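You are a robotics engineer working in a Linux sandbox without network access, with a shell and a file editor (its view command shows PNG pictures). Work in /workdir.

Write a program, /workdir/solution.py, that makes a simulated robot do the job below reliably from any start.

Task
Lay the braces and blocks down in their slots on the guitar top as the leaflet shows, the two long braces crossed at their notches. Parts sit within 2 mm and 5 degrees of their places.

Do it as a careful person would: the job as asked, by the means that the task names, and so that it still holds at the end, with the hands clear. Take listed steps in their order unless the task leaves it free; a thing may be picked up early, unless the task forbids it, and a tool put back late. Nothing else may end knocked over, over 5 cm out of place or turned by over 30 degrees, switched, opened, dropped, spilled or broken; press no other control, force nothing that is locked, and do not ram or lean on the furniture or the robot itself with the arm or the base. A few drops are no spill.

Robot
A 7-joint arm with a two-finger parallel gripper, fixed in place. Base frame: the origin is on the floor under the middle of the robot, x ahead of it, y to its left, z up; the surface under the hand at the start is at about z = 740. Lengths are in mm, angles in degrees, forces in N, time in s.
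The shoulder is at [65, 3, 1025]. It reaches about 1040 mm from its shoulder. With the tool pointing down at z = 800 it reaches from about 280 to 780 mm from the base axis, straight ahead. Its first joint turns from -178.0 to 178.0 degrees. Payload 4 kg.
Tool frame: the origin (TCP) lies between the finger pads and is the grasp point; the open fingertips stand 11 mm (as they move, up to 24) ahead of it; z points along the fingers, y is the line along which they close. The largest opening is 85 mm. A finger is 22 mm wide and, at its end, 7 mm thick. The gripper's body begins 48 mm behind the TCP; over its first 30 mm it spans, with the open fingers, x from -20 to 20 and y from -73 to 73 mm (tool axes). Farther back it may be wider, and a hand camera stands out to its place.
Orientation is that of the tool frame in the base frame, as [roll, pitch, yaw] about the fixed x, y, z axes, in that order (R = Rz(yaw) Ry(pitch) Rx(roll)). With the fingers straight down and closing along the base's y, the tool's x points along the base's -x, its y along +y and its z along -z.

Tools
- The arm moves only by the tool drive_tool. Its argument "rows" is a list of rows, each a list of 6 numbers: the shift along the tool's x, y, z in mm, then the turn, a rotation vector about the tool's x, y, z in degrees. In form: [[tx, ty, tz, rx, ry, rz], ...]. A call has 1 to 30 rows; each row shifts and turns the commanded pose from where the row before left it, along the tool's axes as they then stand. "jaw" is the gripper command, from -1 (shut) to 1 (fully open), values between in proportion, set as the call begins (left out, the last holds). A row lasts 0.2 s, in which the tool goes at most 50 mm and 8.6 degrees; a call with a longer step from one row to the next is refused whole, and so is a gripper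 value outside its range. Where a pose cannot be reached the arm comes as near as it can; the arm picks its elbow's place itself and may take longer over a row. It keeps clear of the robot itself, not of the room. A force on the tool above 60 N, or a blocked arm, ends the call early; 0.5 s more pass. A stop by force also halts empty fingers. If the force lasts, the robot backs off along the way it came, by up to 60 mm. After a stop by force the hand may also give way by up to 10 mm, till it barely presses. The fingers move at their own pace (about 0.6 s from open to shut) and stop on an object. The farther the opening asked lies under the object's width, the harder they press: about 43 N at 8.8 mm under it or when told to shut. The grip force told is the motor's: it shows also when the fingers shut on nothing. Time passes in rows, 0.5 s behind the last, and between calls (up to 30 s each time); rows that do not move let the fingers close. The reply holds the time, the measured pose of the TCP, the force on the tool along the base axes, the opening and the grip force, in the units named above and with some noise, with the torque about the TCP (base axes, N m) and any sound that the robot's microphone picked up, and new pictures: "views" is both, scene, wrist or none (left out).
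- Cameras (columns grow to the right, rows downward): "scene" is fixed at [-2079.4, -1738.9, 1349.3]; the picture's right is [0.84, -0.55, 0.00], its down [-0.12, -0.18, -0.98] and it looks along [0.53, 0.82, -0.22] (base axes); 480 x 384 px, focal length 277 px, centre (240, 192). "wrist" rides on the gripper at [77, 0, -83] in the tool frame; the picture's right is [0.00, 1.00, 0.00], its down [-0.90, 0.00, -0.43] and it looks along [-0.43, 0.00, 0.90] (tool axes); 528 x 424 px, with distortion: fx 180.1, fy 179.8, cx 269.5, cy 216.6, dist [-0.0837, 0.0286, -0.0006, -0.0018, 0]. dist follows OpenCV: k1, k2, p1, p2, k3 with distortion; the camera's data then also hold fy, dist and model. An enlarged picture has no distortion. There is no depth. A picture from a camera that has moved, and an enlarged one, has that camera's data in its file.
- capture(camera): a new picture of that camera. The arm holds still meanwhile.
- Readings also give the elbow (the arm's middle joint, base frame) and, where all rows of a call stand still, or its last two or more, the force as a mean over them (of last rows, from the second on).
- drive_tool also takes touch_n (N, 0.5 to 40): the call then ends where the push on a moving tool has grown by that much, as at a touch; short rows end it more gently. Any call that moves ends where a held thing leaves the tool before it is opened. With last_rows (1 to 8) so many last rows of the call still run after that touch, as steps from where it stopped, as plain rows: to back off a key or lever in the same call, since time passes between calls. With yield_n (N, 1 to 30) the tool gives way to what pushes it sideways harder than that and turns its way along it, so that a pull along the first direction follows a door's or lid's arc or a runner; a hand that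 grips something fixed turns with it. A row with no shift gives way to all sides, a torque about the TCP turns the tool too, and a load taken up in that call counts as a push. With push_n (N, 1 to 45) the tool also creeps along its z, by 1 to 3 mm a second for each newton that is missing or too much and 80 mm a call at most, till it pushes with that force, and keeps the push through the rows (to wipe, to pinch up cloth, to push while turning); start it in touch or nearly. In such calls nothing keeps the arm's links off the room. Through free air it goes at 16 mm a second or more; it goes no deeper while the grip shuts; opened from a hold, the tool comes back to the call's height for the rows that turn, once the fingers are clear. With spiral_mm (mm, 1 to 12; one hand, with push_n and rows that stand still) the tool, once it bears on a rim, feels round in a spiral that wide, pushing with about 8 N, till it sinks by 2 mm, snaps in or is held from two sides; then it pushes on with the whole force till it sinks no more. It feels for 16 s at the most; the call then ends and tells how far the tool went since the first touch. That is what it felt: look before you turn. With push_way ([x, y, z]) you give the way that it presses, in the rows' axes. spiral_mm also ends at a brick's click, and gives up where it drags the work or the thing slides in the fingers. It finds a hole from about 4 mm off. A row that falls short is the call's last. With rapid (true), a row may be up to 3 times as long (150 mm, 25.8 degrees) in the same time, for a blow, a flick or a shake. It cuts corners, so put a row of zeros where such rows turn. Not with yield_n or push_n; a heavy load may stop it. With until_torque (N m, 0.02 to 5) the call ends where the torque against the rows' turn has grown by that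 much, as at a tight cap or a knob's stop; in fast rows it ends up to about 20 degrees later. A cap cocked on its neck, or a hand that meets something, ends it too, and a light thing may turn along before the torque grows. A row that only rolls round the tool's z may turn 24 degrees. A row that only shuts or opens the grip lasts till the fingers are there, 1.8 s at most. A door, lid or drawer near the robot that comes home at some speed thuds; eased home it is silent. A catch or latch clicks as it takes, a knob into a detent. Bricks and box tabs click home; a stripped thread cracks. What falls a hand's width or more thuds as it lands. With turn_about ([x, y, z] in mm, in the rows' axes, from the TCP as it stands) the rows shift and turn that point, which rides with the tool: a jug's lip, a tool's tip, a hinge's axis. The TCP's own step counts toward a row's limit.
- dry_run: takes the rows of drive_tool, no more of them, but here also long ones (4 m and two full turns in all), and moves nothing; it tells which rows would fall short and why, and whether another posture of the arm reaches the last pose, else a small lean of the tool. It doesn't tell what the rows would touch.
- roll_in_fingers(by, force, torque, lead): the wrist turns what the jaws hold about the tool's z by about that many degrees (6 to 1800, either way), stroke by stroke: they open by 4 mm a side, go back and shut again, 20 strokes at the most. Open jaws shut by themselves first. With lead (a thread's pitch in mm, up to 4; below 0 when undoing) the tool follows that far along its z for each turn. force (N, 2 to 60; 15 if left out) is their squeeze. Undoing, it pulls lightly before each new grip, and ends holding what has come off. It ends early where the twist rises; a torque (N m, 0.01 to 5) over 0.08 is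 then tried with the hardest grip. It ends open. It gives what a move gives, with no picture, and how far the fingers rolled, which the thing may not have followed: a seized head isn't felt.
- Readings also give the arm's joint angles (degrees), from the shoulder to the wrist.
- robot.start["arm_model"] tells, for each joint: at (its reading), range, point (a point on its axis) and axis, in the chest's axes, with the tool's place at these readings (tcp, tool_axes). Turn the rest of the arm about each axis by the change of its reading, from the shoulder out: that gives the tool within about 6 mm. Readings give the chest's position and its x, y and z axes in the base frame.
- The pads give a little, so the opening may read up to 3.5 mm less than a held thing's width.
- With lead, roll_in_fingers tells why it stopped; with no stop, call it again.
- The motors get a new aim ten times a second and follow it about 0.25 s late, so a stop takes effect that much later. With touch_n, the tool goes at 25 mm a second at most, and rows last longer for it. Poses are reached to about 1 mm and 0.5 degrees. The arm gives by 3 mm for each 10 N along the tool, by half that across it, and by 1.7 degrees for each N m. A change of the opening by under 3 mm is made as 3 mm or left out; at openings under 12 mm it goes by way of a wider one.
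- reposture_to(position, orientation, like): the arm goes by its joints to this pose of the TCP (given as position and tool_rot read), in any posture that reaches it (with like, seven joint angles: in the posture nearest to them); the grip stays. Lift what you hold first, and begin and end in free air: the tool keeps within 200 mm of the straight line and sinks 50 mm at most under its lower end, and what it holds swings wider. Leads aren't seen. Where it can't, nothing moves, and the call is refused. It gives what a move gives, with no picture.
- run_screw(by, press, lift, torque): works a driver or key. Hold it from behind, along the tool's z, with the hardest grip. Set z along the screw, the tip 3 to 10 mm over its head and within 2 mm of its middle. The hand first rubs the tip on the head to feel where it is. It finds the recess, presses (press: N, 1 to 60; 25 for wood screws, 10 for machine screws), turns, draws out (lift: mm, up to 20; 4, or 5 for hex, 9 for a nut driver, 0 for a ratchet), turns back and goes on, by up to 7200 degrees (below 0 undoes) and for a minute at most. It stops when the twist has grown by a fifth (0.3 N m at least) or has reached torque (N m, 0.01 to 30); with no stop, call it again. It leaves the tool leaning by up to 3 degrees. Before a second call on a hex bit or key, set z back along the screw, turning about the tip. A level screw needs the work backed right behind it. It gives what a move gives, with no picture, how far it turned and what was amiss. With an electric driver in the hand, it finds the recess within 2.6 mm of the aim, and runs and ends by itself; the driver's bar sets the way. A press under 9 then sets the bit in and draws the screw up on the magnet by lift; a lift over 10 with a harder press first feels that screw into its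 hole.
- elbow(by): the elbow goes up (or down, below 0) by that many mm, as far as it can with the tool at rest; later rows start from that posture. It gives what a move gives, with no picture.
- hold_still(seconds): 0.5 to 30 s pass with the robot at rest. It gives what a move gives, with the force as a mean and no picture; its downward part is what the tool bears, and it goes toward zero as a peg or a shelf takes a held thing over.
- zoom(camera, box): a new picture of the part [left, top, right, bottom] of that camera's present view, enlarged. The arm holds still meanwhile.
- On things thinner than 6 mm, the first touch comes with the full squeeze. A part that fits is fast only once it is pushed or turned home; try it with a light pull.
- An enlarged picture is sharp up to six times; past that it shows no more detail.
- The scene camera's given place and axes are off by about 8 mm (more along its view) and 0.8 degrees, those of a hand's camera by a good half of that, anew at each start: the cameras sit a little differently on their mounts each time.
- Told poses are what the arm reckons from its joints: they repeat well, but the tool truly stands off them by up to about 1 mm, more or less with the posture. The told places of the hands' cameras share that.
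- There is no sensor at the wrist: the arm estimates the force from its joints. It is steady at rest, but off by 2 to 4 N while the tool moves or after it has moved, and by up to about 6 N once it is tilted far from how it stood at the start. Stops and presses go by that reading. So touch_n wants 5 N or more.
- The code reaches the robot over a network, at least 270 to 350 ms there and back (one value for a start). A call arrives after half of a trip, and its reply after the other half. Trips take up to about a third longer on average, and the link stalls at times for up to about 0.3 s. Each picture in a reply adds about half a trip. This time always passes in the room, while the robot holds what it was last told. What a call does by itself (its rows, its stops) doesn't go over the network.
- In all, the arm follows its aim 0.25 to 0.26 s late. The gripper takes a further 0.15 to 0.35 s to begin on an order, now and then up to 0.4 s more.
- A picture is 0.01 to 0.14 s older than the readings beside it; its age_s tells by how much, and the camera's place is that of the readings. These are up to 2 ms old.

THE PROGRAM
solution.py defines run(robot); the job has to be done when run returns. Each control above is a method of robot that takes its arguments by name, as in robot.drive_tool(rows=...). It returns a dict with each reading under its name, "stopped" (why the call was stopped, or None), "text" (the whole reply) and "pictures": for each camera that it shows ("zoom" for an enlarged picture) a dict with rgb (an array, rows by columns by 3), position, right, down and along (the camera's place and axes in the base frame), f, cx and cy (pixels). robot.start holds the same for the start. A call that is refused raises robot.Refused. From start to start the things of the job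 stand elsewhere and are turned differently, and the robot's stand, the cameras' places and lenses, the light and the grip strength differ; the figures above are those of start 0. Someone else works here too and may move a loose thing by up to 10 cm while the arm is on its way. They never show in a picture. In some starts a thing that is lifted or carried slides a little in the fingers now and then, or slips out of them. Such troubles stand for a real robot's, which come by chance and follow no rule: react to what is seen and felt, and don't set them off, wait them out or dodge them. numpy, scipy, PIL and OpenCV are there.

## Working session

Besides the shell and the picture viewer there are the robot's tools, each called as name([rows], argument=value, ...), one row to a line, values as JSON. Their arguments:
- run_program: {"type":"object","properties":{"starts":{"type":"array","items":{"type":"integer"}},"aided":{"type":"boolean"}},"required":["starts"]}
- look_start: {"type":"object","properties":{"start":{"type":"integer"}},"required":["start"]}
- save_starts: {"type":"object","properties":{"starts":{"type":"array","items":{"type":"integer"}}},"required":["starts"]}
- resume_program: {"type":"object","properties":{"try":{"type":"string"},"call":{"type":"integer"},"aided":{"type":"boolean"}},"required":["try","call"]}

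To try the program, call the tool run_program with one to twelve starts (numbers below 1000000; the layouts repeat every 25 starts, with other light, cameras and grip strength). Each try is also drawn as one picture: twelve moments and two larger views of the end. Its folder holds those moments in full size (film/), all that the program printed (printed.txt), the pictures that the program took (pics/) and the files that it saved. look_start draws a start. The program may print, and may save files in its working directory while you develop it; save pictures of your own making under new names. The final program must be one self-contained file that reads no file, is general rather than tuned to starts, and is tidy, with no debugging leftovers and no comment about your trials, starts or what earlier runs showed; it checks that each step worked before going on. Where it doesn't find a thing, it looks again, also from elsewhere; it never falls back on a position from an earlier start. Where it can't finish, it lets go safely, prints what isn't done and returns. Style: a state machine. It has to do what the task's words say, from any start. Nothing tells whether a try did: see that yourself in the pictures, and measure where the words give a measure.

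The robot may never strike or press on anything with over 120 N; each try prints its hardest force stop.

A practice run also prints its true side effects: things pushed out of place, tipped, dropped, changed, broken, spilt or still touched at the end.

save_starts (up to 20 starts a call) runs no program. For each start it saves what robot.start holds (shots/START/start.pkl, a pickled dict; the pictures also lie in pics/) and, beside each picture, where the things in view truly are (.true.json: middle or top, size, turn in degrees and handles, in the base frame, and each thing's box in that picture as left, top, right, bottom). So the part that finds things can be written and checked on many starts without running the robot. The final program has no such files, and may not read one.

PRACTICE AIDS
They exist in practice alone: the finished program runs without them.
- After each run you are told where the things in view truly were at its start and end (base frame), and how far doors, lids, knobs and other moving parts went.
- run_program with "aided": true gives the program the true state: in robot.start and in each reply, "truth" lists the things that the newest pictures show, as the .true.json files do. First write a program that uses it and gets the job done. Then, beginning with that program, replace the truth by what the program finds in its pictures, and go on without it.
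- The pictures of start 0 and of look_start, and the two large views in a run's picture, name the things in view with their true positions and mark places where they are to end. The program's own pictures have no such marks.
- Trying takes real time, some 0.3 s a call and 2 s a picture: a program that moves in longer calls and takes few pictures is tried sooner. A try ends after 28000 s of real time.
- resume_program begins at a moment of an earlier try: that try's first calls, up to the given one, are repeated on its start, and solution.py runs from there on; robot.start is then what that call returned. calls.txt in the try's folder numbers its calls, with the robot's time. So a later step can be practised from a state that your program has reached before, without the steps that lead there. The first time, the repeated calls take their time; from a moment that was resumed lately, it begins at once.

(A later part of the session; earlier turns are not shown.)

```bash
cd /workdir/dev; cat p1_geo.py p3_arm.py devlog.py
```

```text
"""Lay the braces and blocks into the template on the guitar top, in the leaflet's order.

The hand camera is calibrated on the template.  Each part is then found on the bench, gripped,
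measured in the fingers, lined up over its slot, felt home, let go and looked at again.
Lengths are in mm, angles in degrees, poses are 4 x 4 matrices in the base frame.
"""
import collections
import contextlib
import copy
import functools
import itertools

import cv2
import numpy as np
from scipy import ndimage
from scipy.spatial import ConvexHull
from scipy.spatial.transform import Rotation

# ------------------------------------------------------------------ the kit
# Board frame: origin on the bench under the mat's middle, x away from the robot, y to the neck.
BENCH_Z = 740.0
BOARD_HALF, BOARD_SHIFT, BOARD_TOP = (162.0, 224.5), 3.0, 12.0
MAT_TOP, SLOT_DEPTH, SLOT_PLAY = 18.7, 3.7, 0.8
SLOT_FLOOR = MAT_TOP - SLOT_DEPTH
MAT_OUTLINE = [(-202.5, 0), (-200, 36), (-190, 75), (-170, 107), (-150, 123), (-120, 136),
               (-90, 140), (-60, 138), (-30, 130), (0, 117), (30, 104), (55, 100), (80, 102),
               (110, 106), (135, 108), (160, 102), (180, 87), (195, 66), (203, 42), (206, 0)]
SOUND_HOLE = (0.0, 82.0, 41.0)
NOTCH_AT, NOTCH_WIDTH = 15.0, 10.8
REST_HEIGHT = 10.0
LEAFLET_HALF, LEAFLET_RIDGE, LEAFLET_HEIGHT = (96.5, 210.0), 48.0, 265.0

# kind: length, width, height, length and end height of the scallops, colour
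KINDS = {
    "flat strip": (130, 16, 8, 0, 0, "light"),
    "square cleat": (17, 17, 7, 0, 0, "dark"),
    "bridge plate": (74, 22, 4, 0, 0, "dark"),
    "short brace": (46, 7, 11, 13.8, 4.7, "light"),
    "thick brace": (190, 12, 17, 45, 4.7, "light"),
    "tone bar": (125, 8, 13, 37.5, 4.7, "light"),
    "long lower brace": (290, 9, 16, 45, 4.7, "light"),
    "long upper brace": (290, 9, 16, 45, 4.7, "light"),
    "tail block": (62, 15, 40, 0, 0, "dark"),
    "neck block": (55, 28, 40, 0, 0, "dark"),
}
LOWER, UPPER, PLATE = "long lower brace", "long upper brace", "bridge plate"

# The slots in the leaflet's order: kind, x, y, heading (for a long brace, towards its notch).
SLOTS = [
    ("flat strip", 0.0, 162.0, 0), ("square cleat", -62.1, -162.8, 45), (PLATE, 0.0, -61.6, 0),
    ("short brace", -52.0, 103.3, 90), ("short brace", 52.0, 103.3, 90),
    ("short brace", -71.0, -20.6, -42), ("short brace", 71.0, -20.6, 42),
    ("short brace", -103.1, -58.6, -42), ("short brace", 103.1, -58.6, 42),
    ("thick brace", 0.0, 138.1, 0), ("tone bar", 18.0, -108.7, -24), ("tone bar", -4.0, -142.7, -24),
    (LOWER, 10.1, -7.9, 132), (UPPER, -10.1, -7.9, 48),
    ("tail block", 0.0, -188.7, 0), ("neck block", 0.0, 189.7, 0),
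]

# ------------------------------------------------------------------ the robot
UPPER_ARM, FOREARM, HAND_LENGTH = 421.0, 314.4, 309.5
CAMERA_PLACE, CAMERA_TILT = (76.7, 0.0, -83.5), 25.5
FINGER_HALF, FINGER_THICK = 11.0, 7.5
PICTURE_SIZE = (528, 424)
RELEASE = 6.0


# ------------------------------------------------------------------ poses
def pose(place=(0, 0, 0), yaw=0.0, pitch=0.0, roll=0.0):
    angles = np.radians([yaw, pitch, roll])
    (cy, cp, cr), (sy, sp, sr) = np.cos(angles), np.sin(angles)
    return np.array([[cy * cp, cy * sp * sr - sy * cr, cy * sp * cr + sy * sr, place[0]],
                     [sy * cp, sy * sp * sr + cy * cr, sy * sp * cr - cy * sr, place[1]],
                     [-sp, cp * sr, cp * cr, place[2]], [0, 0, 0, 1]])


def twist(six):
    """The pose for a shift and a rotation vector."""
    out = np.eye(4)
    out[:3, :3] = cv2.Rodrigues(np.radians(np.asarray(six[3:6], float)))[0]
    out[:3, 3] = six[:3]
    return out


def untwist(T):
    return np.r_[T[:3, 3], Rotation.from_matrix(T[:3, :3]).as_rotvec(degrees=True)]


def inv(T):
    return np.linalg.inv(T)


def apply(T, points):
    return np.asarray(points, float) @ T[:3, :3].T + T[:3, 3]


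def heading(T):
    return float(np.degrees(np.arctan2(T[1, 0], T[0, 0])))


def wrap(angle, period=360.0):
    return (angle + period / 2) % period - period / 2


def shifted(T, by):
    out = T.copy()
    out[:3, 3] += by
    return out


def raised(T, by):
    return shifted(T, (0, 0, by))


def moved(T, six):
    """T shifted along, and turned about its own origin in, the base axes."""
    out = shifted(T, six[:3])
    out[:3, :3] = twist(six)[:3, :3] @ T[:3, :3]
    return out


FLIP = np.diag([1.0, -1.0, -1.0, 1.0])
MOUNT = pose(CAMERA_PLACE, pitch=-CAMERA_TILT) @ pose(yaw=90)


def hand(place, yaw, lean=0.0, roll=0.0):
    """Fingers down, the camera on the side `yaw`; they lean towards that side by `lean`."""
    return pose(place, yaw, -lean, roll) @ FLIP


def hand_angles(T):
    yaw, pitch, roll = Rotation.from_matrix((T @ FLIP)[:3, :3]).as_euler("ZYX", degrees=True)
    return yaw, -pitch, roll


def aimed(target, yaw, lean, distance):
    """The hand's pose that has `target` on the camera's axis at that distance."""
    T = hand((0, 0, 0), yaw, lean)
    return shifted(T, np.asarray(target, float) - apply(T @ MOUNT, (0, 0, distance)))


def tip_length(opening):
    return float(np.interp(opening, [0, 13, 26, 43, 65, 85], [24.3, 24.4, 24.0, 22.3, 18.1, 11.2]))


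def solve(residuals, x0, sigma, prior=None, scale=1.0, rounds=4):
    """Robust Gauss-Newton; x is drawn towards `prior` with the spreads `sigma`."""
    x, sigma = np.array(x0, float), np.asarray(sigma, float)
    prior = np.zeros_like(x) if prior is None else prior
    for _ in range(rounds):
        r = residuals(x)
        J = np.stack([(residuals(x + d) - r) / 0.01 for d in 0.01 * np.eye(len(x))], 1)
        w = 1 / (1 + (r / scale) ** 2) / scale ** 2
        x -= np.linalg.solve(J.T @ (J * w[:, None]) + np.diag(sigma ** -2.0),
                             J.T @ (w * r) + (x - prior) / sigma ** 2)
    return x


# ------------------------------------------------------------------ solids
def corners(low, high):
    return np.array(list(itertools.product(*zip(low, high))), float)


class Shape:
    """A profile in x and z, drawn out along y.  The origin is the middle of its foot."""

    def __init__(self, kind):
        self.length, self.width, self.height, scallop, end, colour = KINDS[kind]
        self.dark, self.scalloped = colour == "dark", scallop > 0
        half, top = self.length / 2, self.height
        rise = [(half - scallop * t, end + (top - end) * t ** 1.5) for t in np.linspace(0, 1, 5)]
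        rise = rise if scallop else [(half, top)]
        left, right = NOTCH_AT - NOTCH_WIDTH / 2, NOTCH_AT + NOTCH_WIDTH / 2
        under = [(left, 0), (left, top / 2), (right, top / 2), (right, 0)] if kind == UPPER else []
        over = [(right, top), (right, top / 2), (left, top / 2), (left, top)] if kind == LOWER else []
        self.profile = np.array([(-half, 0)] + under + [(half, 0)] + rise + over
                                + [(-x, z) for x, z in rise[::-1]], float)
        self.rise = np.array(rise[::-1]).T
        self.size = np.array([self.length, self.width, self.height], float)
        self.corners = corners((-half, -self.width / 2, 0), (half, self.width / 2, top))
        sides = [np.insert(self.profile, 1, s * self.width / 2, axis=1) for s in (-1, 1)]
        count = len(self.profile)
        self.faces = sides + [np.array([sides[0][i - 1], sides[0][i], sides[1][i], sides[1][i - 1]])
                              for i in range(count)]
        self.vertices = np.vstack(sides)
        self._sample_edges(sides)

    def top(self, x):
        return float(np.interp(abs(x), *self.rise))

    def _sample_edges(self, sides):
        """Points on the convex edges, each with its direction and its two faces' normals."""
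        steps = np.roll(sides[0], -1, 0) - sides[0]
        normals = np.cross((0, -1, 0), steps) * -1
        normals /= np.linalg.norm(normals, axis=1)[:, None]
        edges = []
        for i, normal in enumerate(normals):
            for side, sign in zip(sides, (-1, 1)):
                edges.append((side[i], side[i] + steps[i], normal, (0, sign, 0)))
            if normals[i - 1] @ steps[i] < -0.2 * np.linalg.norm(steps[i]):
                edges.append((sides[0][i], sides[1][i], normals[i - 1], normal))
        rows = []
        for a, b, first, second in edges:
            length = np.linalg.norm(b - a)
            count = int(np.ceil(length / (1.0 if length < 30 else 2.5)))
            rows += [np.r_[a + (b - a) * t / length, (b - a) / length, first, second]
                     for t in (np.arange(count) + 0.5) * length / count if 0.7 < t < length - 0.7]
        self.points, self.tangents, self.first, self.second = np.split(np.array(rows), 4, axis=1)


SHAPES = {kind: Shape(kind) for kind in KINDS}
REST_BARS = [corners((x - 5, -17, 0), (x + 5, 17, REST_HEIGHT)) for x in (-22.5, 22.5)]
REST_BARS.append(corners((-22, -10, 0), (22, 10, 4)))
LEAFLET = np.vstack([corners((-LEAFLET_HALF[0], -LEAFLET_HALF[1], 0), (*LEAFLET_HALF, 4)),
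                     corners((LEAFLET_RIDGE, -LEAFLET_HALF[1], 0), (LEAFLET_RIDGE + 10, LEAFLET_HALF[1], LEAFLET_HEIGHT))])


def finger_solids(opening, margin=0.0):
    """The gripper as convex point sets in the tool frame."""
    tip, gap, m = tip_length(opening), opening / 2, margin
    solids = [corners((-20 - m, -45 - m, -85), (20 + m, 45 + m, -48 + m))]
    for s in (-1, 1):
        solids.append(corners((-FINGER_HALF - m, s * (gap - m), tip - 40),
                              (FINGER_HALF + m, s * (gap + FINGER_THICK + m), tip + m)))
        solids.append(corners((-FINGER_HALF - m, s * (gap + 3), tip - 20), (FINGER_HALF + m, s * (gap + 14.3), tip - 5.5)))
        solids.append(np.vstack([
            corners((-14 - m, s * (gap + 3 - m), tip - 24), (14 + m, s * (gap + 14.3 + m), tip - 16 + m)),
            corners((-20 - m, s * (gap + 1 - m), tip - 50), (20 + m, s * (gap + 30 + m), tip - 38)),
            corners((-20 - m, s * 5, -85), (20 + m, s * (max(gap + 32, 58) + m), -70))]))
    return solids


# ------------------------------------------------------------------ the arm
class Blocked(Exception):
    """A move that cannot be made, or that was stopped on its way."""


class Arm:
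    """Moves the tool to poses, and keeps track of the pose that is commanded."""

    def __init__(self, robot):
        self.robot = robot
        self.shoulder = np.array(robot.start["chest position"], float)
        self.shoulder[:2] += robot.start["arm_model"]["point"][0][:2]
        self.mount_error = np.zeros(6)
        self.biases = []
        self.note(robot.start)
        self.command, self.camera_ahead = self.tool, 0.0
        offset = inv(self.tool) @ self.view(robot.start["pictures"]["wrist"]).tool
        self.camera_ahead = offset[2, 3] / MOUNT[2, 2]

    def note(self, reply):
        self.reply, self.opening = reply, float(reply["opening"])
        roll, pitch, yaw = reply["tool_rot"]
        bias = np.mean(self.biases[-12:], 0) if self.biases else 0.0
        self.tool = pose(np.array(reply["position"], float) + bias, yaw, pitch, roll)
        return reply

    # -------------------------------------------------------------- reach
    def bearing(self, T, back=HAND_LENGTH):
        """The side, seen from the shoulder, on which the wrist lies, or a point that far behind T."""
        wrist = apply(T, (0, 0, -back)) - self.shoulder
        return float(np.degrees(np.arctan2(wrist[1], wrist[0])))

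    def joints(self, T):
        """Stretch from shoulder to wrist, and the last two joints, with the elbow up."""
        wrist = T[:3, 3] - HAND_LENGTH * T[:3, 2] - self.shoulder
        stretch, out = np.linalg.norm(wrist), np.hypot(wrist[0], wrist[1])
        dip = np.arccos(np.clip((stretch ** 2 + FOREARM ** 2 - UPPER_ARM ** 2) / (2 * stretch * FOREARM), -1, 1))
        slope = np.arctan2(wrist[2], out) - dip
        forearm = np.r_[wrist[:2] / out * np.cos(slope), np.sin(slope)] @ T[:3, :3]
        return stretch, np.degrees(np.arccos(forearm[2])), np.degrees(np.arctan2(forearm[1], forearm[0]))

    def reaches(self, T, slack=0.0):
        stretch, bend, spin = self.joints(T)
        return 255 + slack < stretch < 729 - slack and 8 < bend < 114 - slack / 3 and abs(spin) < 166 - slack

    # -------------------------------------------------------------- moves
    def path(self, goals, speed=45.0, start=None, turn=8.0):
        """Poses one row apart through the goals, never turning the wrist through its stop."""
        def numbers(T):
            yaw, lean, roll = hand_angles(T)
            return np.r_[T[:3, 3], self.bearing(T) + wrap(yaw - self.bearing(T)), lean, roll]

        poses, here = [], numbers(self.command if start is None else start)
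        for goal in goals:
            change = numbers(goal) - here
            if np.abs(change).max() < 0.2 and goal is not goals[-1]:
                continue
            need = max(np.linalg.norm(change[:3]) / speed, np.abs(change[3:]).sum() / turn, 1e-6)
            ramp = np.arange(1, int(np.ceil(need)) + (3 if need > 1 else 1))
            steps = np.minimum(np.minimum(ramp, ramp[::-1]), 2.0)
            for part in np.cumsum(steps) / steps.sum():
                at = here + change * part
                poses.append(hand(at[:3], *at[3:]))
            here = here + change
        return poses

    def rows(self, poses):
        chain = [self.command] + list(poses)
        return [untwist(inv(a) @ b).round(4).tolist() for a, b in zip(chain, chain[1:])]

    def drive(self, poses, **options):
        """Run the poses as rows.  Tells whether the robot ended the call early."""
        for first in range(0, len(poses), 30):
            chunk = poses[first:first + 30]
            reply = self.note(self.robot.drive_tool(rows=self.rows(chunk), **options))
            self.command = self.tool if reply["stopped"] else chunk[-1]
            if reply["stopped"]:
                return True
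        return False

    def move(self, *goals, speed=45.0, **options):
        """Go through free air.  Raises Blocked where the arm does not get there."""
        poses = self.path(goals, speed)
        for first in range(0, len(poses), 30):
            chunk = poses[first:first + 30]
            stopped = self.drive(chunk, **options)
            miss = untwist(inv(chunk[-1]) @ self.tool)
            self.command = self.tool
            if stopped or np.linalg.norm(miss[:3]) > 15 or np.linalg.norm(miss[3:]) > 3:
                raise Blocked(self.reply["stopped"] or "the arm fell short of a pose")

    def trust(self, share):
        """Take that share of the difference between command and reading for a lasting one."""
        self.command = self.command @ twist(share * untwist(inv(self.command) @ self.tool))

    def descend(self, goal, heights):
        """Come down on the goal by stages, averaging out the arm's errors.  Tells of a touch."""
        for stage, height in enumerate(heights):
            if self.feel(raised(goal, height), 7, 5):
                return True
            self.trust(max(1 / (stage + 1), 0.4))
        return False

    def set_jaws(self, opening, rows=2):
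        self.drive([self.command] * rows, jaw=jaw_for(opening))

    def feel(self, goal, force=6.0, step=2.0):
        """Creep to the goal, and tell whether a touch ended that."""
        return self.drive(self.path([goal], step), touch_n=force)

    def unwind(self, T):
        """Go by the joints to T, into the posture with the elbow up and the wrist mid-range."""
        roll, pitch, yaw = Rotation.from_matrix(T[:3, :3]).as_euler("xyz", degrees=True)
        like = [self.bearing(T), 15, 0, 85, 0, 75, float(self.joints(T)[2])]
        self.note(self.robot.reposture_to(position=T[:3, 3].tolist(), orientation=[roll, pitch, yaw], like=like))
        self.command = self.tool

    # -------------------------------------------------------------- pictures
    def view(self, picture):
        """The picture as a view.  The camera's told place may lie ahead of the mount's, along its axis."""
        place = np.array(picture["position"]) - self.camera_ahead * np.array(picture["along"])
        return View(dict(picture, position=place), self.opening, self.mount_error)

    def look(self, points=None, box=None):
        """An enlarged picture that takes in these points, or this box of the camera's view."""
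        if points is not None:
            lens = self.view(dict(self.robot.start["pictures"]["wrist"], rgb=np.zeros((2, 2, 3))))
            pixels = lens.project(points, self.tool @ MOUNT @ twist(self.mount_error))
            box = np.r_[pixels.min(0), pixels.max(0)]
        size = np.array(PICTURE_SIZE, float)
        low, high = np.clip(box[:2], 0, size), np.clip(box[2:], 0, size)
        half = size * np.clip(((high - low) / size).max(), 1 / 6, 1) / 2
        middle = np.clip((low + high) / 2, half, size - half)
        reply = self.robot.zoom(camera="wrist", box=[int(round(v)) for v in np.r_[middle - half, middle + half]])
        view = self.view(reply["pictures"]["zoom"])
        self.biases.append(view.tool[:3, 3] - np.array(self.reply["position"], float))
        self.tool = view.tool
        return view


def jaw_for(opening):
    return float(np.clip(opening / 42.5 - 1, -1, 1))




# ---- dev
import pickle as _pk, time as _tm
_N=[0]; _JOB=[]; CAP=[1700]; PREP=[]
def _pic(v):
    M=v.tool@MOUNT
    return dict(rgb=v.rgb.astype(np.uint8),f=v.focal[0],cx=v.centre[0]+.5,cy=v.centre[1]+.5,position=M[:3,3],right=M[:3,0],down=M[:3,1],along=M[:3,2],opening=v.opening,err=untwist(inv(M)@v.camera))
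def _scene(S):
    return dict(board=S.board,bounds=S.bounds,leaflet=S.leaflet,rest=S.rest,hue=S.hue,loose=[(p.kind,p.pose,p.doubt) for p in S.loose],laid={k:(p.kind,p.pose) for k,p in S.laid.items()})
def _tr(J,d):
    if 'held' not in d or not d['truth']: return ''
    m=J.part.middle; t=min(d['truth'],key=lambda t:np.linalg.norm(m-t['centre']))
    return f" truth {((t['centre']-m)@J.arm.tool[:3,:3]).round(1)} {wrap(t['yaw']-heading(J.part.pose),180):.0f} tilt {t.get('tilt')}"
def log(*a,dump=None):
    J=_JOB[0]; tag=''
    if a[0]=='state' and J.arm.reply['time_s']>CAP[0]: raise GiveUp('time cap')
    if dump:
        _N[0]+=1; d=dict(dump); d['views']=[_pic(v) for v in d['views']]; d['scene']=_scene(d['scene']); d['truth']=J.arm.last_truth
        tag=f' #{_N[0]}'+_tr(J,d); _pk.dump(d,open(f'd{_N[0]:03d}.pkl','wb'))
    with np.printoptions(suppress=True,linewidth=200), open('log.txt','a') as f: print(f"{J.arm.reply['time_s']:6.1f}",*a,tag,file=f)
def run(robot):
    if 'wrist' not in robot.start.get('pictures',{}): robot.start['pictures']=robot.capture(camera='wrist')['pictures']
    J=Job(robot); _JOB.append(J); J.arm.last_truth=None; z=robot.zoom
    class R:
        def __getattr__(s,k): return getattr(robot,k)
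        def zoom(s,**k):
            r=z(**k); J.arm.last_truth=r.get('truth'); return r
    J.arm.robot=R()
    for f in PREP: f(J)
    J.run()
```

```bash
cd /workdir/dev; cat p2_vis.py p2b_fit.py; cat t53.py dl.py t48.py
```

```text
# ------------------------------------------------------------------ pictures
class View:
    """A picture of the hand camera, with the camera's pose corrected by `mount_error`."""

    def __init__(self, picture, opening, mount_error):
        self.rgb = np.asarray(picture["rgb"], np.float32)
        self.focal = np.array([picture["f"], picture.get("fy", picture["f"])], float)
        self.centre = np.array([picture["cx"], picture["cy"]], float) - 0.5
        self.dist = np.asarray(picture.get("dist", np.zeros(5)), float)
        u, _, vt = np.linalg.svd(np.array([picture[k] for k in ("right", "down", "along")], float).T)
        told = np.eye(4)
        told[:3, :3], told[:3, 3] = u @ vt, picture["position"]
        self.tool, self.opening = told @ inv(MOUNT), opening
        self.correct(mount_error)
        red, green, blue = np.moveaxis(cv2.GaussianBlur(self.rgb, (0, 0), 0.8), 2, 0)
        self.warm, self.yellow = red - green, red - blue
        self.woodiness = self.warm / (red + green + 10)
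        self.blueness = (blue - np.maximum(red, green)) / (blue + green + 10)
        self.brightness, self.hue = green, self.warm / np.maximum(self.yellow, 1)
        self.contrast = self.warm

    def showing(self, mask):
        """This view, with the mask for what stands out in it."""
        view = copy.copy(self)
        view.contrast = cv2.GaussianBlur(40 * mask.astype(np.float32), (0, 0), 0.8)
        return view

    def correct(self, mount_error):
        self.camera = self.tool @ MOUNT @ twist(mount_error)
        self.eye = self.camera[:3, 3]

    def displace(self, by):
        self.tool, self.camera = by @ self.tool, by @ self.camera
        self.eye = self.camera[:3, 3]

    def project(self, points, camera=None):
        camera = self.camera if camera is None else camera
        local = (np.asarray(points, float) - camera[:3, 3]) @ camera[:3, :3]
        flat = local[..., :2] / np.maximum(local[..., 2:], 2.0)
        if self.dist.any():
            k1, k2, p1, p2 = self.dist[:4]
            x, y = flat[..., 0], flat[..., 1]
            r = np.minimum(x * x + y * y, 5.0)
            gain = 1 + k1 * r + k2 * r * r
            flat = np.stack([x * gain + 2 * p1 * x * y + p2 * (r + 2 * x * x),
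                             y * gain + 2 * p2 * x * y + p1 * (r + 2 * y * y)], -1)
        return np.clip(flat * self.focal + self.centre, -2e4, 2e4)

    def onto_level(self, pixels, z):
        """Where the rays of these pixels meet the height z."""
        flat = (np.asarray(pixels, float).reshape(-1, 2) - self.centre) / self.focal
        if self.dist.any():
            flat = cv2.undistortPoints(flat[:, None], np.eye(3), self.dist)[:, 0]
        rays = np.c_[flat, np.ones(len(flat))] @ self.camera[:3, :3].T
        return self.eye + rays * ((z - self.eye[2]) / np.minimum(rays[:, 2:], -0.05))

    def on_level(self, z):
        rows, cols = self.warm.shape
        return self.onto_level(np.stack(np.meshgrid(np.arange(cols), np.arange(rows)), -1), z)

    def inside(self, pixels, margin=0.0):
        rows, cols = self.warm.shape
        return ((pixels >= margin) & (pixels <= np.array([cols, rows]) - 1 - margin)).all(-1)

    def faces(self, points):
        """Whether a solid lies ahead of the camera."""
        return ((points - self.eye) @ self.camera[:3, 2]).mean() > 10

    def sample(self, image, pixels):
        return ndimage.map_coordinates(image, [pixels[..., 1], pixels[..., 0]], order=1, mode="nearest")

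    def lookup(self, mask, pixels):
        rows, cols = mask.shape
        at = np.clip(np.rint(pixels), 0, (cols - 1, rows - 1)).astype(int)
        return mask[at[..., 1], at[..., 0]]

    def paint(self, solids=(), faces=(), grow=0):
        """The mask of convex point sets and of flat polygons, given in the base frame."""
        mask = np.zeros(self.warm.shape, np.uint8)
        for points in solids:
            if self.dist.any():
                points = (points[:, None] + (points[None] - points[:, None])
                          * np.array([0, 0.25, 0.5])[:, None, None, None]).reshape(-1, 3)
            hull = cv2.convexHull(np.rint(self.project(points) * 16).astype(np.int32))
            cv2.fillConvexPoly(mask, hull, 1, cv2.LINE_8, 4)
        for points in faces:
            cv2.fillPoly(mask, [np.rint(self.project(points) * 16).astype(np.int32)], 1, cv2.LINE_8, 4)
        if grow:
            mask = cv2.dilate(mask, np.ones((2 * grow + 1,) * 2, np.uint8))
        return mask > 0

    def paint_part(self, kind, T, grow=0):
        return self.paint(faces=[apply(T, face) for face in SHAPES[kind].faces], grow=grow)

    def fingers(self, margin=2.0):
        return self.paint([apply(self.tool, s) for s in finger_solids(self.opening, margin)])

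    def edge_frames(self, points, tangents, outwards):
        """Pixels of edge points, their outward normals and the pixels per mm across the edge."""
        pixels = self.project(points)
        along = self.project(points + 0.1 * tangents) - pixels
        normals = along[:, ::-1] * (1, -1) / (np.linalg.norm(along, axis=1)[:, None] + 1e-9)
        side = ((self.project(points + 0.1 * outwards) - pixels) * normals).sum(1)
        zoom = self.focal[0] / np.maximum((points - self.eye) @ self.camera[:3, 2], 2.0)
        return pixels, normals * np.where(side < 0, -1, 1)[:, None], zoom

    def find_edges(self, image, pixels, normals, reach):
        """The steepest fall of `image` along each normal: how far off it is, and how steep."""
        span = float(np.max(reach)) + 3
        steps = np.arange(-span, span + 0.25, 0.5)
        line = pixels[:, None] + normals[:, None] * steps[:, None]
        aside = normals[:, None, ::-1] * (1.5, -1.5)
        profile = sum(self.sample(image, line + k * aside) for k in (-1, 0, 1)) / 3
        fall = -2 * ndimage.gaussian_filter1d(profile, 1.6, order=1, axis=1, mode="nearest")
        peak = (fall >= np.roll(fall, 1, 1)) & (fall > np.roll(fall, -1, 1))
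        nearness = 1 - 0.5 * (steps / reach[:, None]) ** 2
        rated = np.where(peak & (nearness >= 0.5), fall * nearness, 0)
        best, rows = np.clip(rated.argmax(1), 1, len(steps) - 2), np.arange(len(pixels))
        a, b, c = fall[rows, best - 1], fall[rows, best], fall[rows, best + 1]
        offset = steps[best] + 0.5 * np.clip(0.5 * (a - c) / np.minimum(a - 2 * b + c, -1e-6), -1, 1)
        return offset, np.where(rated[rows, best] > 0, b, 0)


# ------------------------------------------------------------------ the template in a picture
def slot_pose(board, slot):
    _, x, y, angle = SLOTS[slot]
    return board @ pose((x, y, SLOT_FLOOR), angle)


def slot_outline(slot, wider=0.0, height=0.0):
    foot = SHAPES[SLOTS[slot][0]].corners[[0, 2, 6, 4]]
    return apply(slot_pose(np.eye(4), slot), foot + wider * np.sign(foot) + (0, 0, height))


def slot_rims():
    """Points on the slots' rims in the board frame, with direction, outward normal and slot."""
    rows = []
    for slot, (kind, *_) in enumerate(SLOTS):
        T, half = slot_pose(np.eye(4), slot), SHAPES[kind].size[:2] / 2 + SLOT_PLAY
        for axis, sign in itertools.product((0, 1), (-1, 1)):
            out, along, span = sign * np.eye(3)[axis], np.eye(3)[1 - axis], half[1 - axis] - 2
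            for t in np.linspace(-span, span, max(4, int(span * 0.7))):
                if kind not in (LOWER, UPPER) or axis == 0 or abs(t - NOTCH_AT) > 9:
                    point = apply(T, out * half[axis] + along * t + (0, 0, SLOT_DEPTH))
                    rows.append(np.r_[point, T[:3, :3] @ along, T[:3, :3] @ out, slot])
    rows = np.array(rows)
    return rows[:, :3], rows[:, 3:6], rows[:, 6:9], rows[:, 9].astype(int)


RIM, RIM_ALONG, RIM_OUT, RIM_SLOT = slot_rims()
MAT_POLYGON = np.array([(x, y, MAT_TOP) for y, x in MAT_OUTLINE]
                       + [(-x, y, MAT_TOP) for y, x in MAT_OUTLINE[-2:0:-1]])
MAT_BOUTS = [MAT_POLYGON[MAT_POLYGON[:, 1] <= 55], MAT_POLYGON[MAT_POLYGON[:, 1] >= 55]]
BOARD_BOX = corners((-BOARD_HALF[0], BOARD_SHIFT - BOARD_HALF[1], 0),
                    (BOARD_HALF[0], BOARD_SHIFT + BOARD_HALF[1], BOARD_TOP))


def rim_marks(view, board, hidden, reach):
    """The floors' borders that the view shows: board points, found pixels, normals, share found."""
    far_wall = ((apply(inv(board), view.eye) - RIM) * RIM_OUT).sum(1) < 0
    points = RIM - np.outer(far_wall, (0, 0, SLOT_DEPTH))
    turn = board[:3, :3].T
    pixels, normals, zoom = view.edge_frames(apply(board, points), RIM_ALONG @ turn, RIM_OUT @ turn)
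    seen = view.inside(pixels, 6) & ~view.lookup(hidden, pixels)
    seen &= (view.eye[2] - board[2, 3]) > 0.45 * np.linalg.norm(apply(board, points) - view.eye, axis=1)
    points, pixels, normals, zoom = points[seen], pixels[seen], normals[seen], zoom[seen]
    if len(points) < 10:
        return points[:0], pixels[:0], normals[:0], 0.0
    offset, steep = view.find_edges(view.yellow, pixels, normals, np.maximum(reach * zoom, 1.5))
    pixels = pixels + normals * offset[:, None]
    beyond = pixels + normals * np.maximum(2.5, 1.2 * zoom)[:, None]
    good = (steep > max(3.0, 0.3 * np.median(steep))) & (view.sample(view.yellow, beyond) < 0)
    return points[good], pixels[good], normals[good], float(good.mean())


def blue_patch(view):
    """The points of the largest blue patch at the mat's height, and whether it is seen whole."""
    fingers = view.fingers(4)
    blue = (view.blueness > 0.05) & (view.brightness > 35) & ~fingers
    blue = cv2.morphologyEx(blue.astype(np.uint8), cv2.MORPH_OPEN, np.ones((3, 3), np.uint8))
    blue = cv2.morphologyEx(blue, cv2.MORPH_CLOSE, np.ones((15, 15), np.uint8))
    best = None
    for outline in cv2.findContours(blue, cv2.RETR_EXTERNAL, cv2.CHAIN_APPROX_NONE)[0]:
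        points = view.onto_level(outline[:, 0], BENCH_Z + MAT_TOP)[:, :2].astype(np.float32)
        area = cv2.contourArea(points)
        if 15e3 < area < 140e3 and np.hypot(*points.mean(0)) < 950 and (best is None or area > best[0]):
            best = area, points
    return None if best is None else best[1]


def place_template(view, guess, shift, turn):
    """The board's pose near `guess` at which the mat and its slots match the view best."""
    grid = np.stack(np.meshgrid(np.arange(-280, 281, 2.0), np.arange(-280, 281, 2.0), indexing="ij"), -1)
    pixels = view.project(apply(guess, np.dstack([grid, np.full(grid.shape[:2], MAT_TOP)])))
    known = view.inside(pixels) & ~view.lookup(view.fingers(4), pixels)
    seen = np.where(known, np.clip(view.sample(view.blueness, pixels) / 0.08, -1, 1), 0).astype(np.float32)
    edge, best = int(shift / 2), (-np.inf, None)
    for angle in turn:
        T, model = pose(yaw=angle), np.zeros(seen.shape, np.float32)
        polygons = [(MAT_POLYGON * (1.15, 1.1, 1), -1.0), (MAT_POLYGON, 0.5)]
        polygons += [(slot_outline(slot), -2.0) for slot in range(len(SLOTS))]
        for points, value in polygons:
            cv2.fillPoly(model, [np.rint((apply(T, points)[:, 1::-1] + 280) * 8).astype(np.int32)],
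                         value, cv2.LINE_8, 4)
        match = cv2.matchTemplate(cv2.copyMakeBorder(seen, *[edge] * 4, cv2.BORDER_CONSTANT), model, cv2.TM_CCORR)
        _, score, _, (col, row) = cv2.minMaxLoc(match)
        if score > best[0]:
            best = score, guess @ pose((2.0 * (row - edge), 2.0 * (col - edge), 0), angle)
    return best[1]


def calibrate(views, boards, level):
    """The board's pose at this level and the camera's mount error, from rough board poses."""
    marks = []
    for view, board in zip(views, boards):
        view.correct(np.zeros(6))
        marks.append(register(view, board, view.fingers(6), (8, 8, 10, 1, 1, 2), (4, 3, 2, 1))[1])
    x = np.zeros(9 + 3 * len(views))

    def board_of(x):
        return boards[0] @ pose((x[6], x[7], level - boards[0][2, 3]), x[8])

    def residuals(x):
        out = []
        for i, (view, (points, pixels, normals, _)) in enumerate(zip(views, marks)):
            camera = shifted(view.tool @ MOUNT @ twist(x[:6]), x[9 + 3 * i:12 + 3 * i])
            out.append(((view.project(apply(board_of(x), points), camera) - pixels) * normals).sum(1))
        return np.concatenate(out)

    sigma = [10] * 3 + [1] * 3 + [30, 30, 5] + [0.08] * 3 * len(views)
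    for scale in (10.0, 2.0, 0.6):
        x = solve(residuals, x, sigma, scale=scale, rounds=3)
    for view in views:
        view.correct(x[:6])
    good = min(m[3] for m in marks) > 0.6 and np.median(np.abs(residuals(x))) < 0.6
    return (board_of(x), x[:6]) if good else None


def register(view, board, hidden, sigma, reaches):
    """Where the board lies as this view sees it, with the marks that tell so."""
    x, marks = np.zeros(6), None
    pivot = pose(view.onto_level(view.centre, board[2, 3] + MAT_TOP)[0])
    local = inv(pivot) @ board
    for reach in reaches:
        marks = points, pixels, normals, _ = rim_marks(view, moved(pivot, x) @ local, hidden, reach)
        if len(points) >= 10:
            x = solve(lambda y: ((view.project(apply(moved(pivot, y) @ local, points)) - pixels)
                                 * normals).sum(1), x, sigma, scale=0.6 * reach, rounds=3)
    return moved(pivot, x) @ local, marks


# ------------------------------------------------------------------ a part in a picture
FIXED = 1e-3


def outline(view, kind, T, hidden, above=-1.0):
    """The part's silhouette, where the view shows it: part points, pixels, normals, scale."""
    shape = SHAPES[kind]
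    sight = apply(inv(T), view.eye) - shape.points
    rim = ((sight * shape.first).sum(1) > 0) != ((sight * shape.second).sum(1) > 0)
    rim &= shape.points[:, 2] > above
    points, turn = shape.points[rim], T[:3, :3].T
    pixels, normals, zoom = view.edge_frames(apply(T, points), shape.tangents[rim] @ turn,
                                             (shape.first + shape.second)[rim] @ turn)
    keep = view.inside(pixels, 5) & ~view.lookup(view.paint_part(kind, T), pixels + 3 * normals)
    keep &= ~view.lookup(hidden, pixels + 2 * normals) & ~view.lookup(hidden, pixels - normals)
    return points[keep], pixels[keep], normals[keep], zoom[keep]


def fit_part(sights, kind, T, sigma, reaches, above=-1.0):
    """Pull the part's silhouette onto the edges of wood.  `sights` holds (view, hidden) pairs.

    Gives the pose, and the share of the silhouette that has an edge on it."""
    x, share = np.zeros(6), 0.0
    for reach in reaches:
        marks, total = [], 0
        for view, hidden in sights:
            points, pixels, normals, zoom = outline(view, kind, T @ twist(x), hidden, above)
            total += len(points)
            if len(points):
                offset, steep = view.find_edges(view.contrast, pixels, normals, np.maximum(reach * zoom, 2.0))
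                pixels = pixels + normals * offset[:, None]
                good = (steep > max(1.5, 0.2 * np.median(steep))) & ~view.lookup(hidden, pixels + 2 * normals)
                marks.append((view, points[good], pixels[good], normals[good], zoom[good]))

        def residuals(y):
            at = T @ twist(y)
            return np.concatenate([((view.project(apply(at, points)) - pixels) * normals).sum(1)
                                   / np.maximum(1.0, 0.25 * zoom) for view, points, pixels, normals, zoom in marks])

        if sum(len(m[1]) for m in marks) < 8:
            return T, 0.0
        x = solve(residuals, x, sigma, scale=0.7 * reach, rounds=3)
        share = float((np.abs(residuals(x)) < 1.6).sum() / total)
    return T @ twist(x), share


from dl import *
import sys,glob
np.set_printoptions(suppress=True,precision=1,linewidth=200)
def ends(S,slot,views):
    part=S.laid[slot]
    seat = max(seatings(part.kind, slot_pose(S.board, slot)), key=lambda T: T[:3, 0] @ part.pose[:3, 0])
    sights = [(view, S.covered(view, part, margin=1) | S.wooden(view, slot)) for view in views]
    T, share = fit_part(sights, part.kind, seat, (2, 2, 2, 4, 300/part.shape.length, 2), (3.5,2.5, 1.5, 1), SLOT_DEPTH + 0.2)
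    h=part.shape.length/2
    return apply(inv(seat)@T,[(-h,0,0),(h,0,0)]),share,untwist(inv(seat)@T)
for run in sys.argv[1:]:
    for l in open(f'../runs/{run}/log.txt'):
        if ' seen ' in l:
            n=int(l.split('#')[1].split()[0]); D=loadd(f'../runs/{run}/d{n:03d}.pkl'); S=D['scene']
            if len(D['views'])>=5 and len(S.laid)==16:
                R=[ends(S,s,D['views']) for s in S.laid]
                print(run,n,'maxend',np.array([r[0][:,2].max() for r in R])); print('      dx',np.array([r[2][0] for r in R]));print('      roll',np.array([r[2][3] for r in R]))
            elif len(D['views'])==2:
                e,sh,x=ends(S,D['slot'],D['views']) if D['slot'] in S.laid else (np.zeros((2,3)),0,0)
                print(run,n,'inspect',D['slot'],e[:,2],round(sh,2),x)
from lib import *
import json,glob,pickle
def load(f,err,opening=85):
    d=json.load(open(f[:-4]+'.json')); d['rgb']=cv2.imread(f)[:,:,::-1]; return View(d,opening,err)
def draw(v,kind,T,im=None,col=(255,0,255),k=1):
    im=cv2.resize(v.rgb.astype(np.uint8)[:,:,::-1],None,fx=k,fy=k,interpolation=cv2.INTER_CUBIC) if im is None else im
    for f in SHAPES[kind].faces: cv2.polylines(im,[np.rint(((v.project(apply(T,f))+.5)*k-.5)*16).astype(np.int32)],True,col,1,cv2.LINE_AA,4)
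    return im
def sheet(ims,n,path='../pics/a.png',size=None):
    if size: ims=[cv2.resize(i,size,interpolation=cv2.INTER_AREA) for i in ims]
    ims=list(ims)+[ims[0]*0]*(-len(ims)%n); cv2.imwrite(path,np.vstack([np.hstack(ims[i:i+n]) for i in range(0,len(ims),n)]))
def truth(s):
    th={}
    for c in ('scene','wrist'):
        for t in json.load(open(f'../shots/{s%25}/pics/000_{c}.true.json'))['things']: th[(t['name'],tuple(t['centre']))]=t
    return list(th.values())
def loadd(f):
    D=pickle.load(open(f,'rb')); D['views']=[View(d,d['opening'],d['err']) for d in D['views']]; s=D['scene']; S=Scene(s['board']); S.bounds,S.leaflet,S.rest=s['bounds'],s['leaflet'],s['rest']; S.hue=s.get('hue')
    for k,T,sure in s['loose']: S.loose.append(Part(k,T)); S.loose[-1].doubt=sure
    S.laid={i:Part(*v) for i,v in s['laid'].items()}; D['scene']=S; return D
def bgr(v): return v.rgb.astype(np.uint8)[:,:,::-1].copy()
def edge(im,m,col=(255,0,255)): cv2.drawContours(im,cv2.findContours(m.astype(np.uint8),cv2.RETR_LIST,1)[0],-1,col,1); return im
def crop(v,im,P,r,size=300):
    c=v.project(np.array(P,float)); return cv2.resize(cv2.getRectSubPix(im,(2*r,2*r),tuple(map(float,c))),(size,size),interpolation=cv2.INTER_CUBIC)
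log=lambda *a,**k:None
import lib; lib.log=lambda *a,**k: print(*a)
from dl import *
import sys
class A(Arm):
    def __init__(s,st):
        R=pickle.load(open(f'../shots/{st%25}/start.pkl','rb'))
        s.shoulder=np.array(R['chest position'],float); s.shoulder[:2]+=R['arm_model']['point'][0][:2]; s.tool=hand((400,0,1000),0); s.opening=85; s.command=s.tool
def setup(run,n):
    D=loadd(f'../runs/{run}/d{int(n):03d}.pkl'); S=D['scene']; a=A(int(run.split('start')[1])); return D,S,a,Planner(a,S)
if __name__=='__main__':
    D,S,a,P=setup(*sys.argv[1:3])
    print('shoulder in board',apply(inv(S.board),a.shoulder).round())
    for p in S.loose:
        print(p.kind,untwist(inv(S.board)@p.pose).round())
        if p.kind=='tone bar':
            def bs(part,options):
                room=Room(S,part)
                for w,st in options: print('  ',[round(room.around_hand(T,0),1) for T in st[:2]],[np.round(a.joints(T)) for T in st[:2]],[P.workable(T) for T in st[:2]])
            P.best_stroke=bs; P.tipping(p)
```

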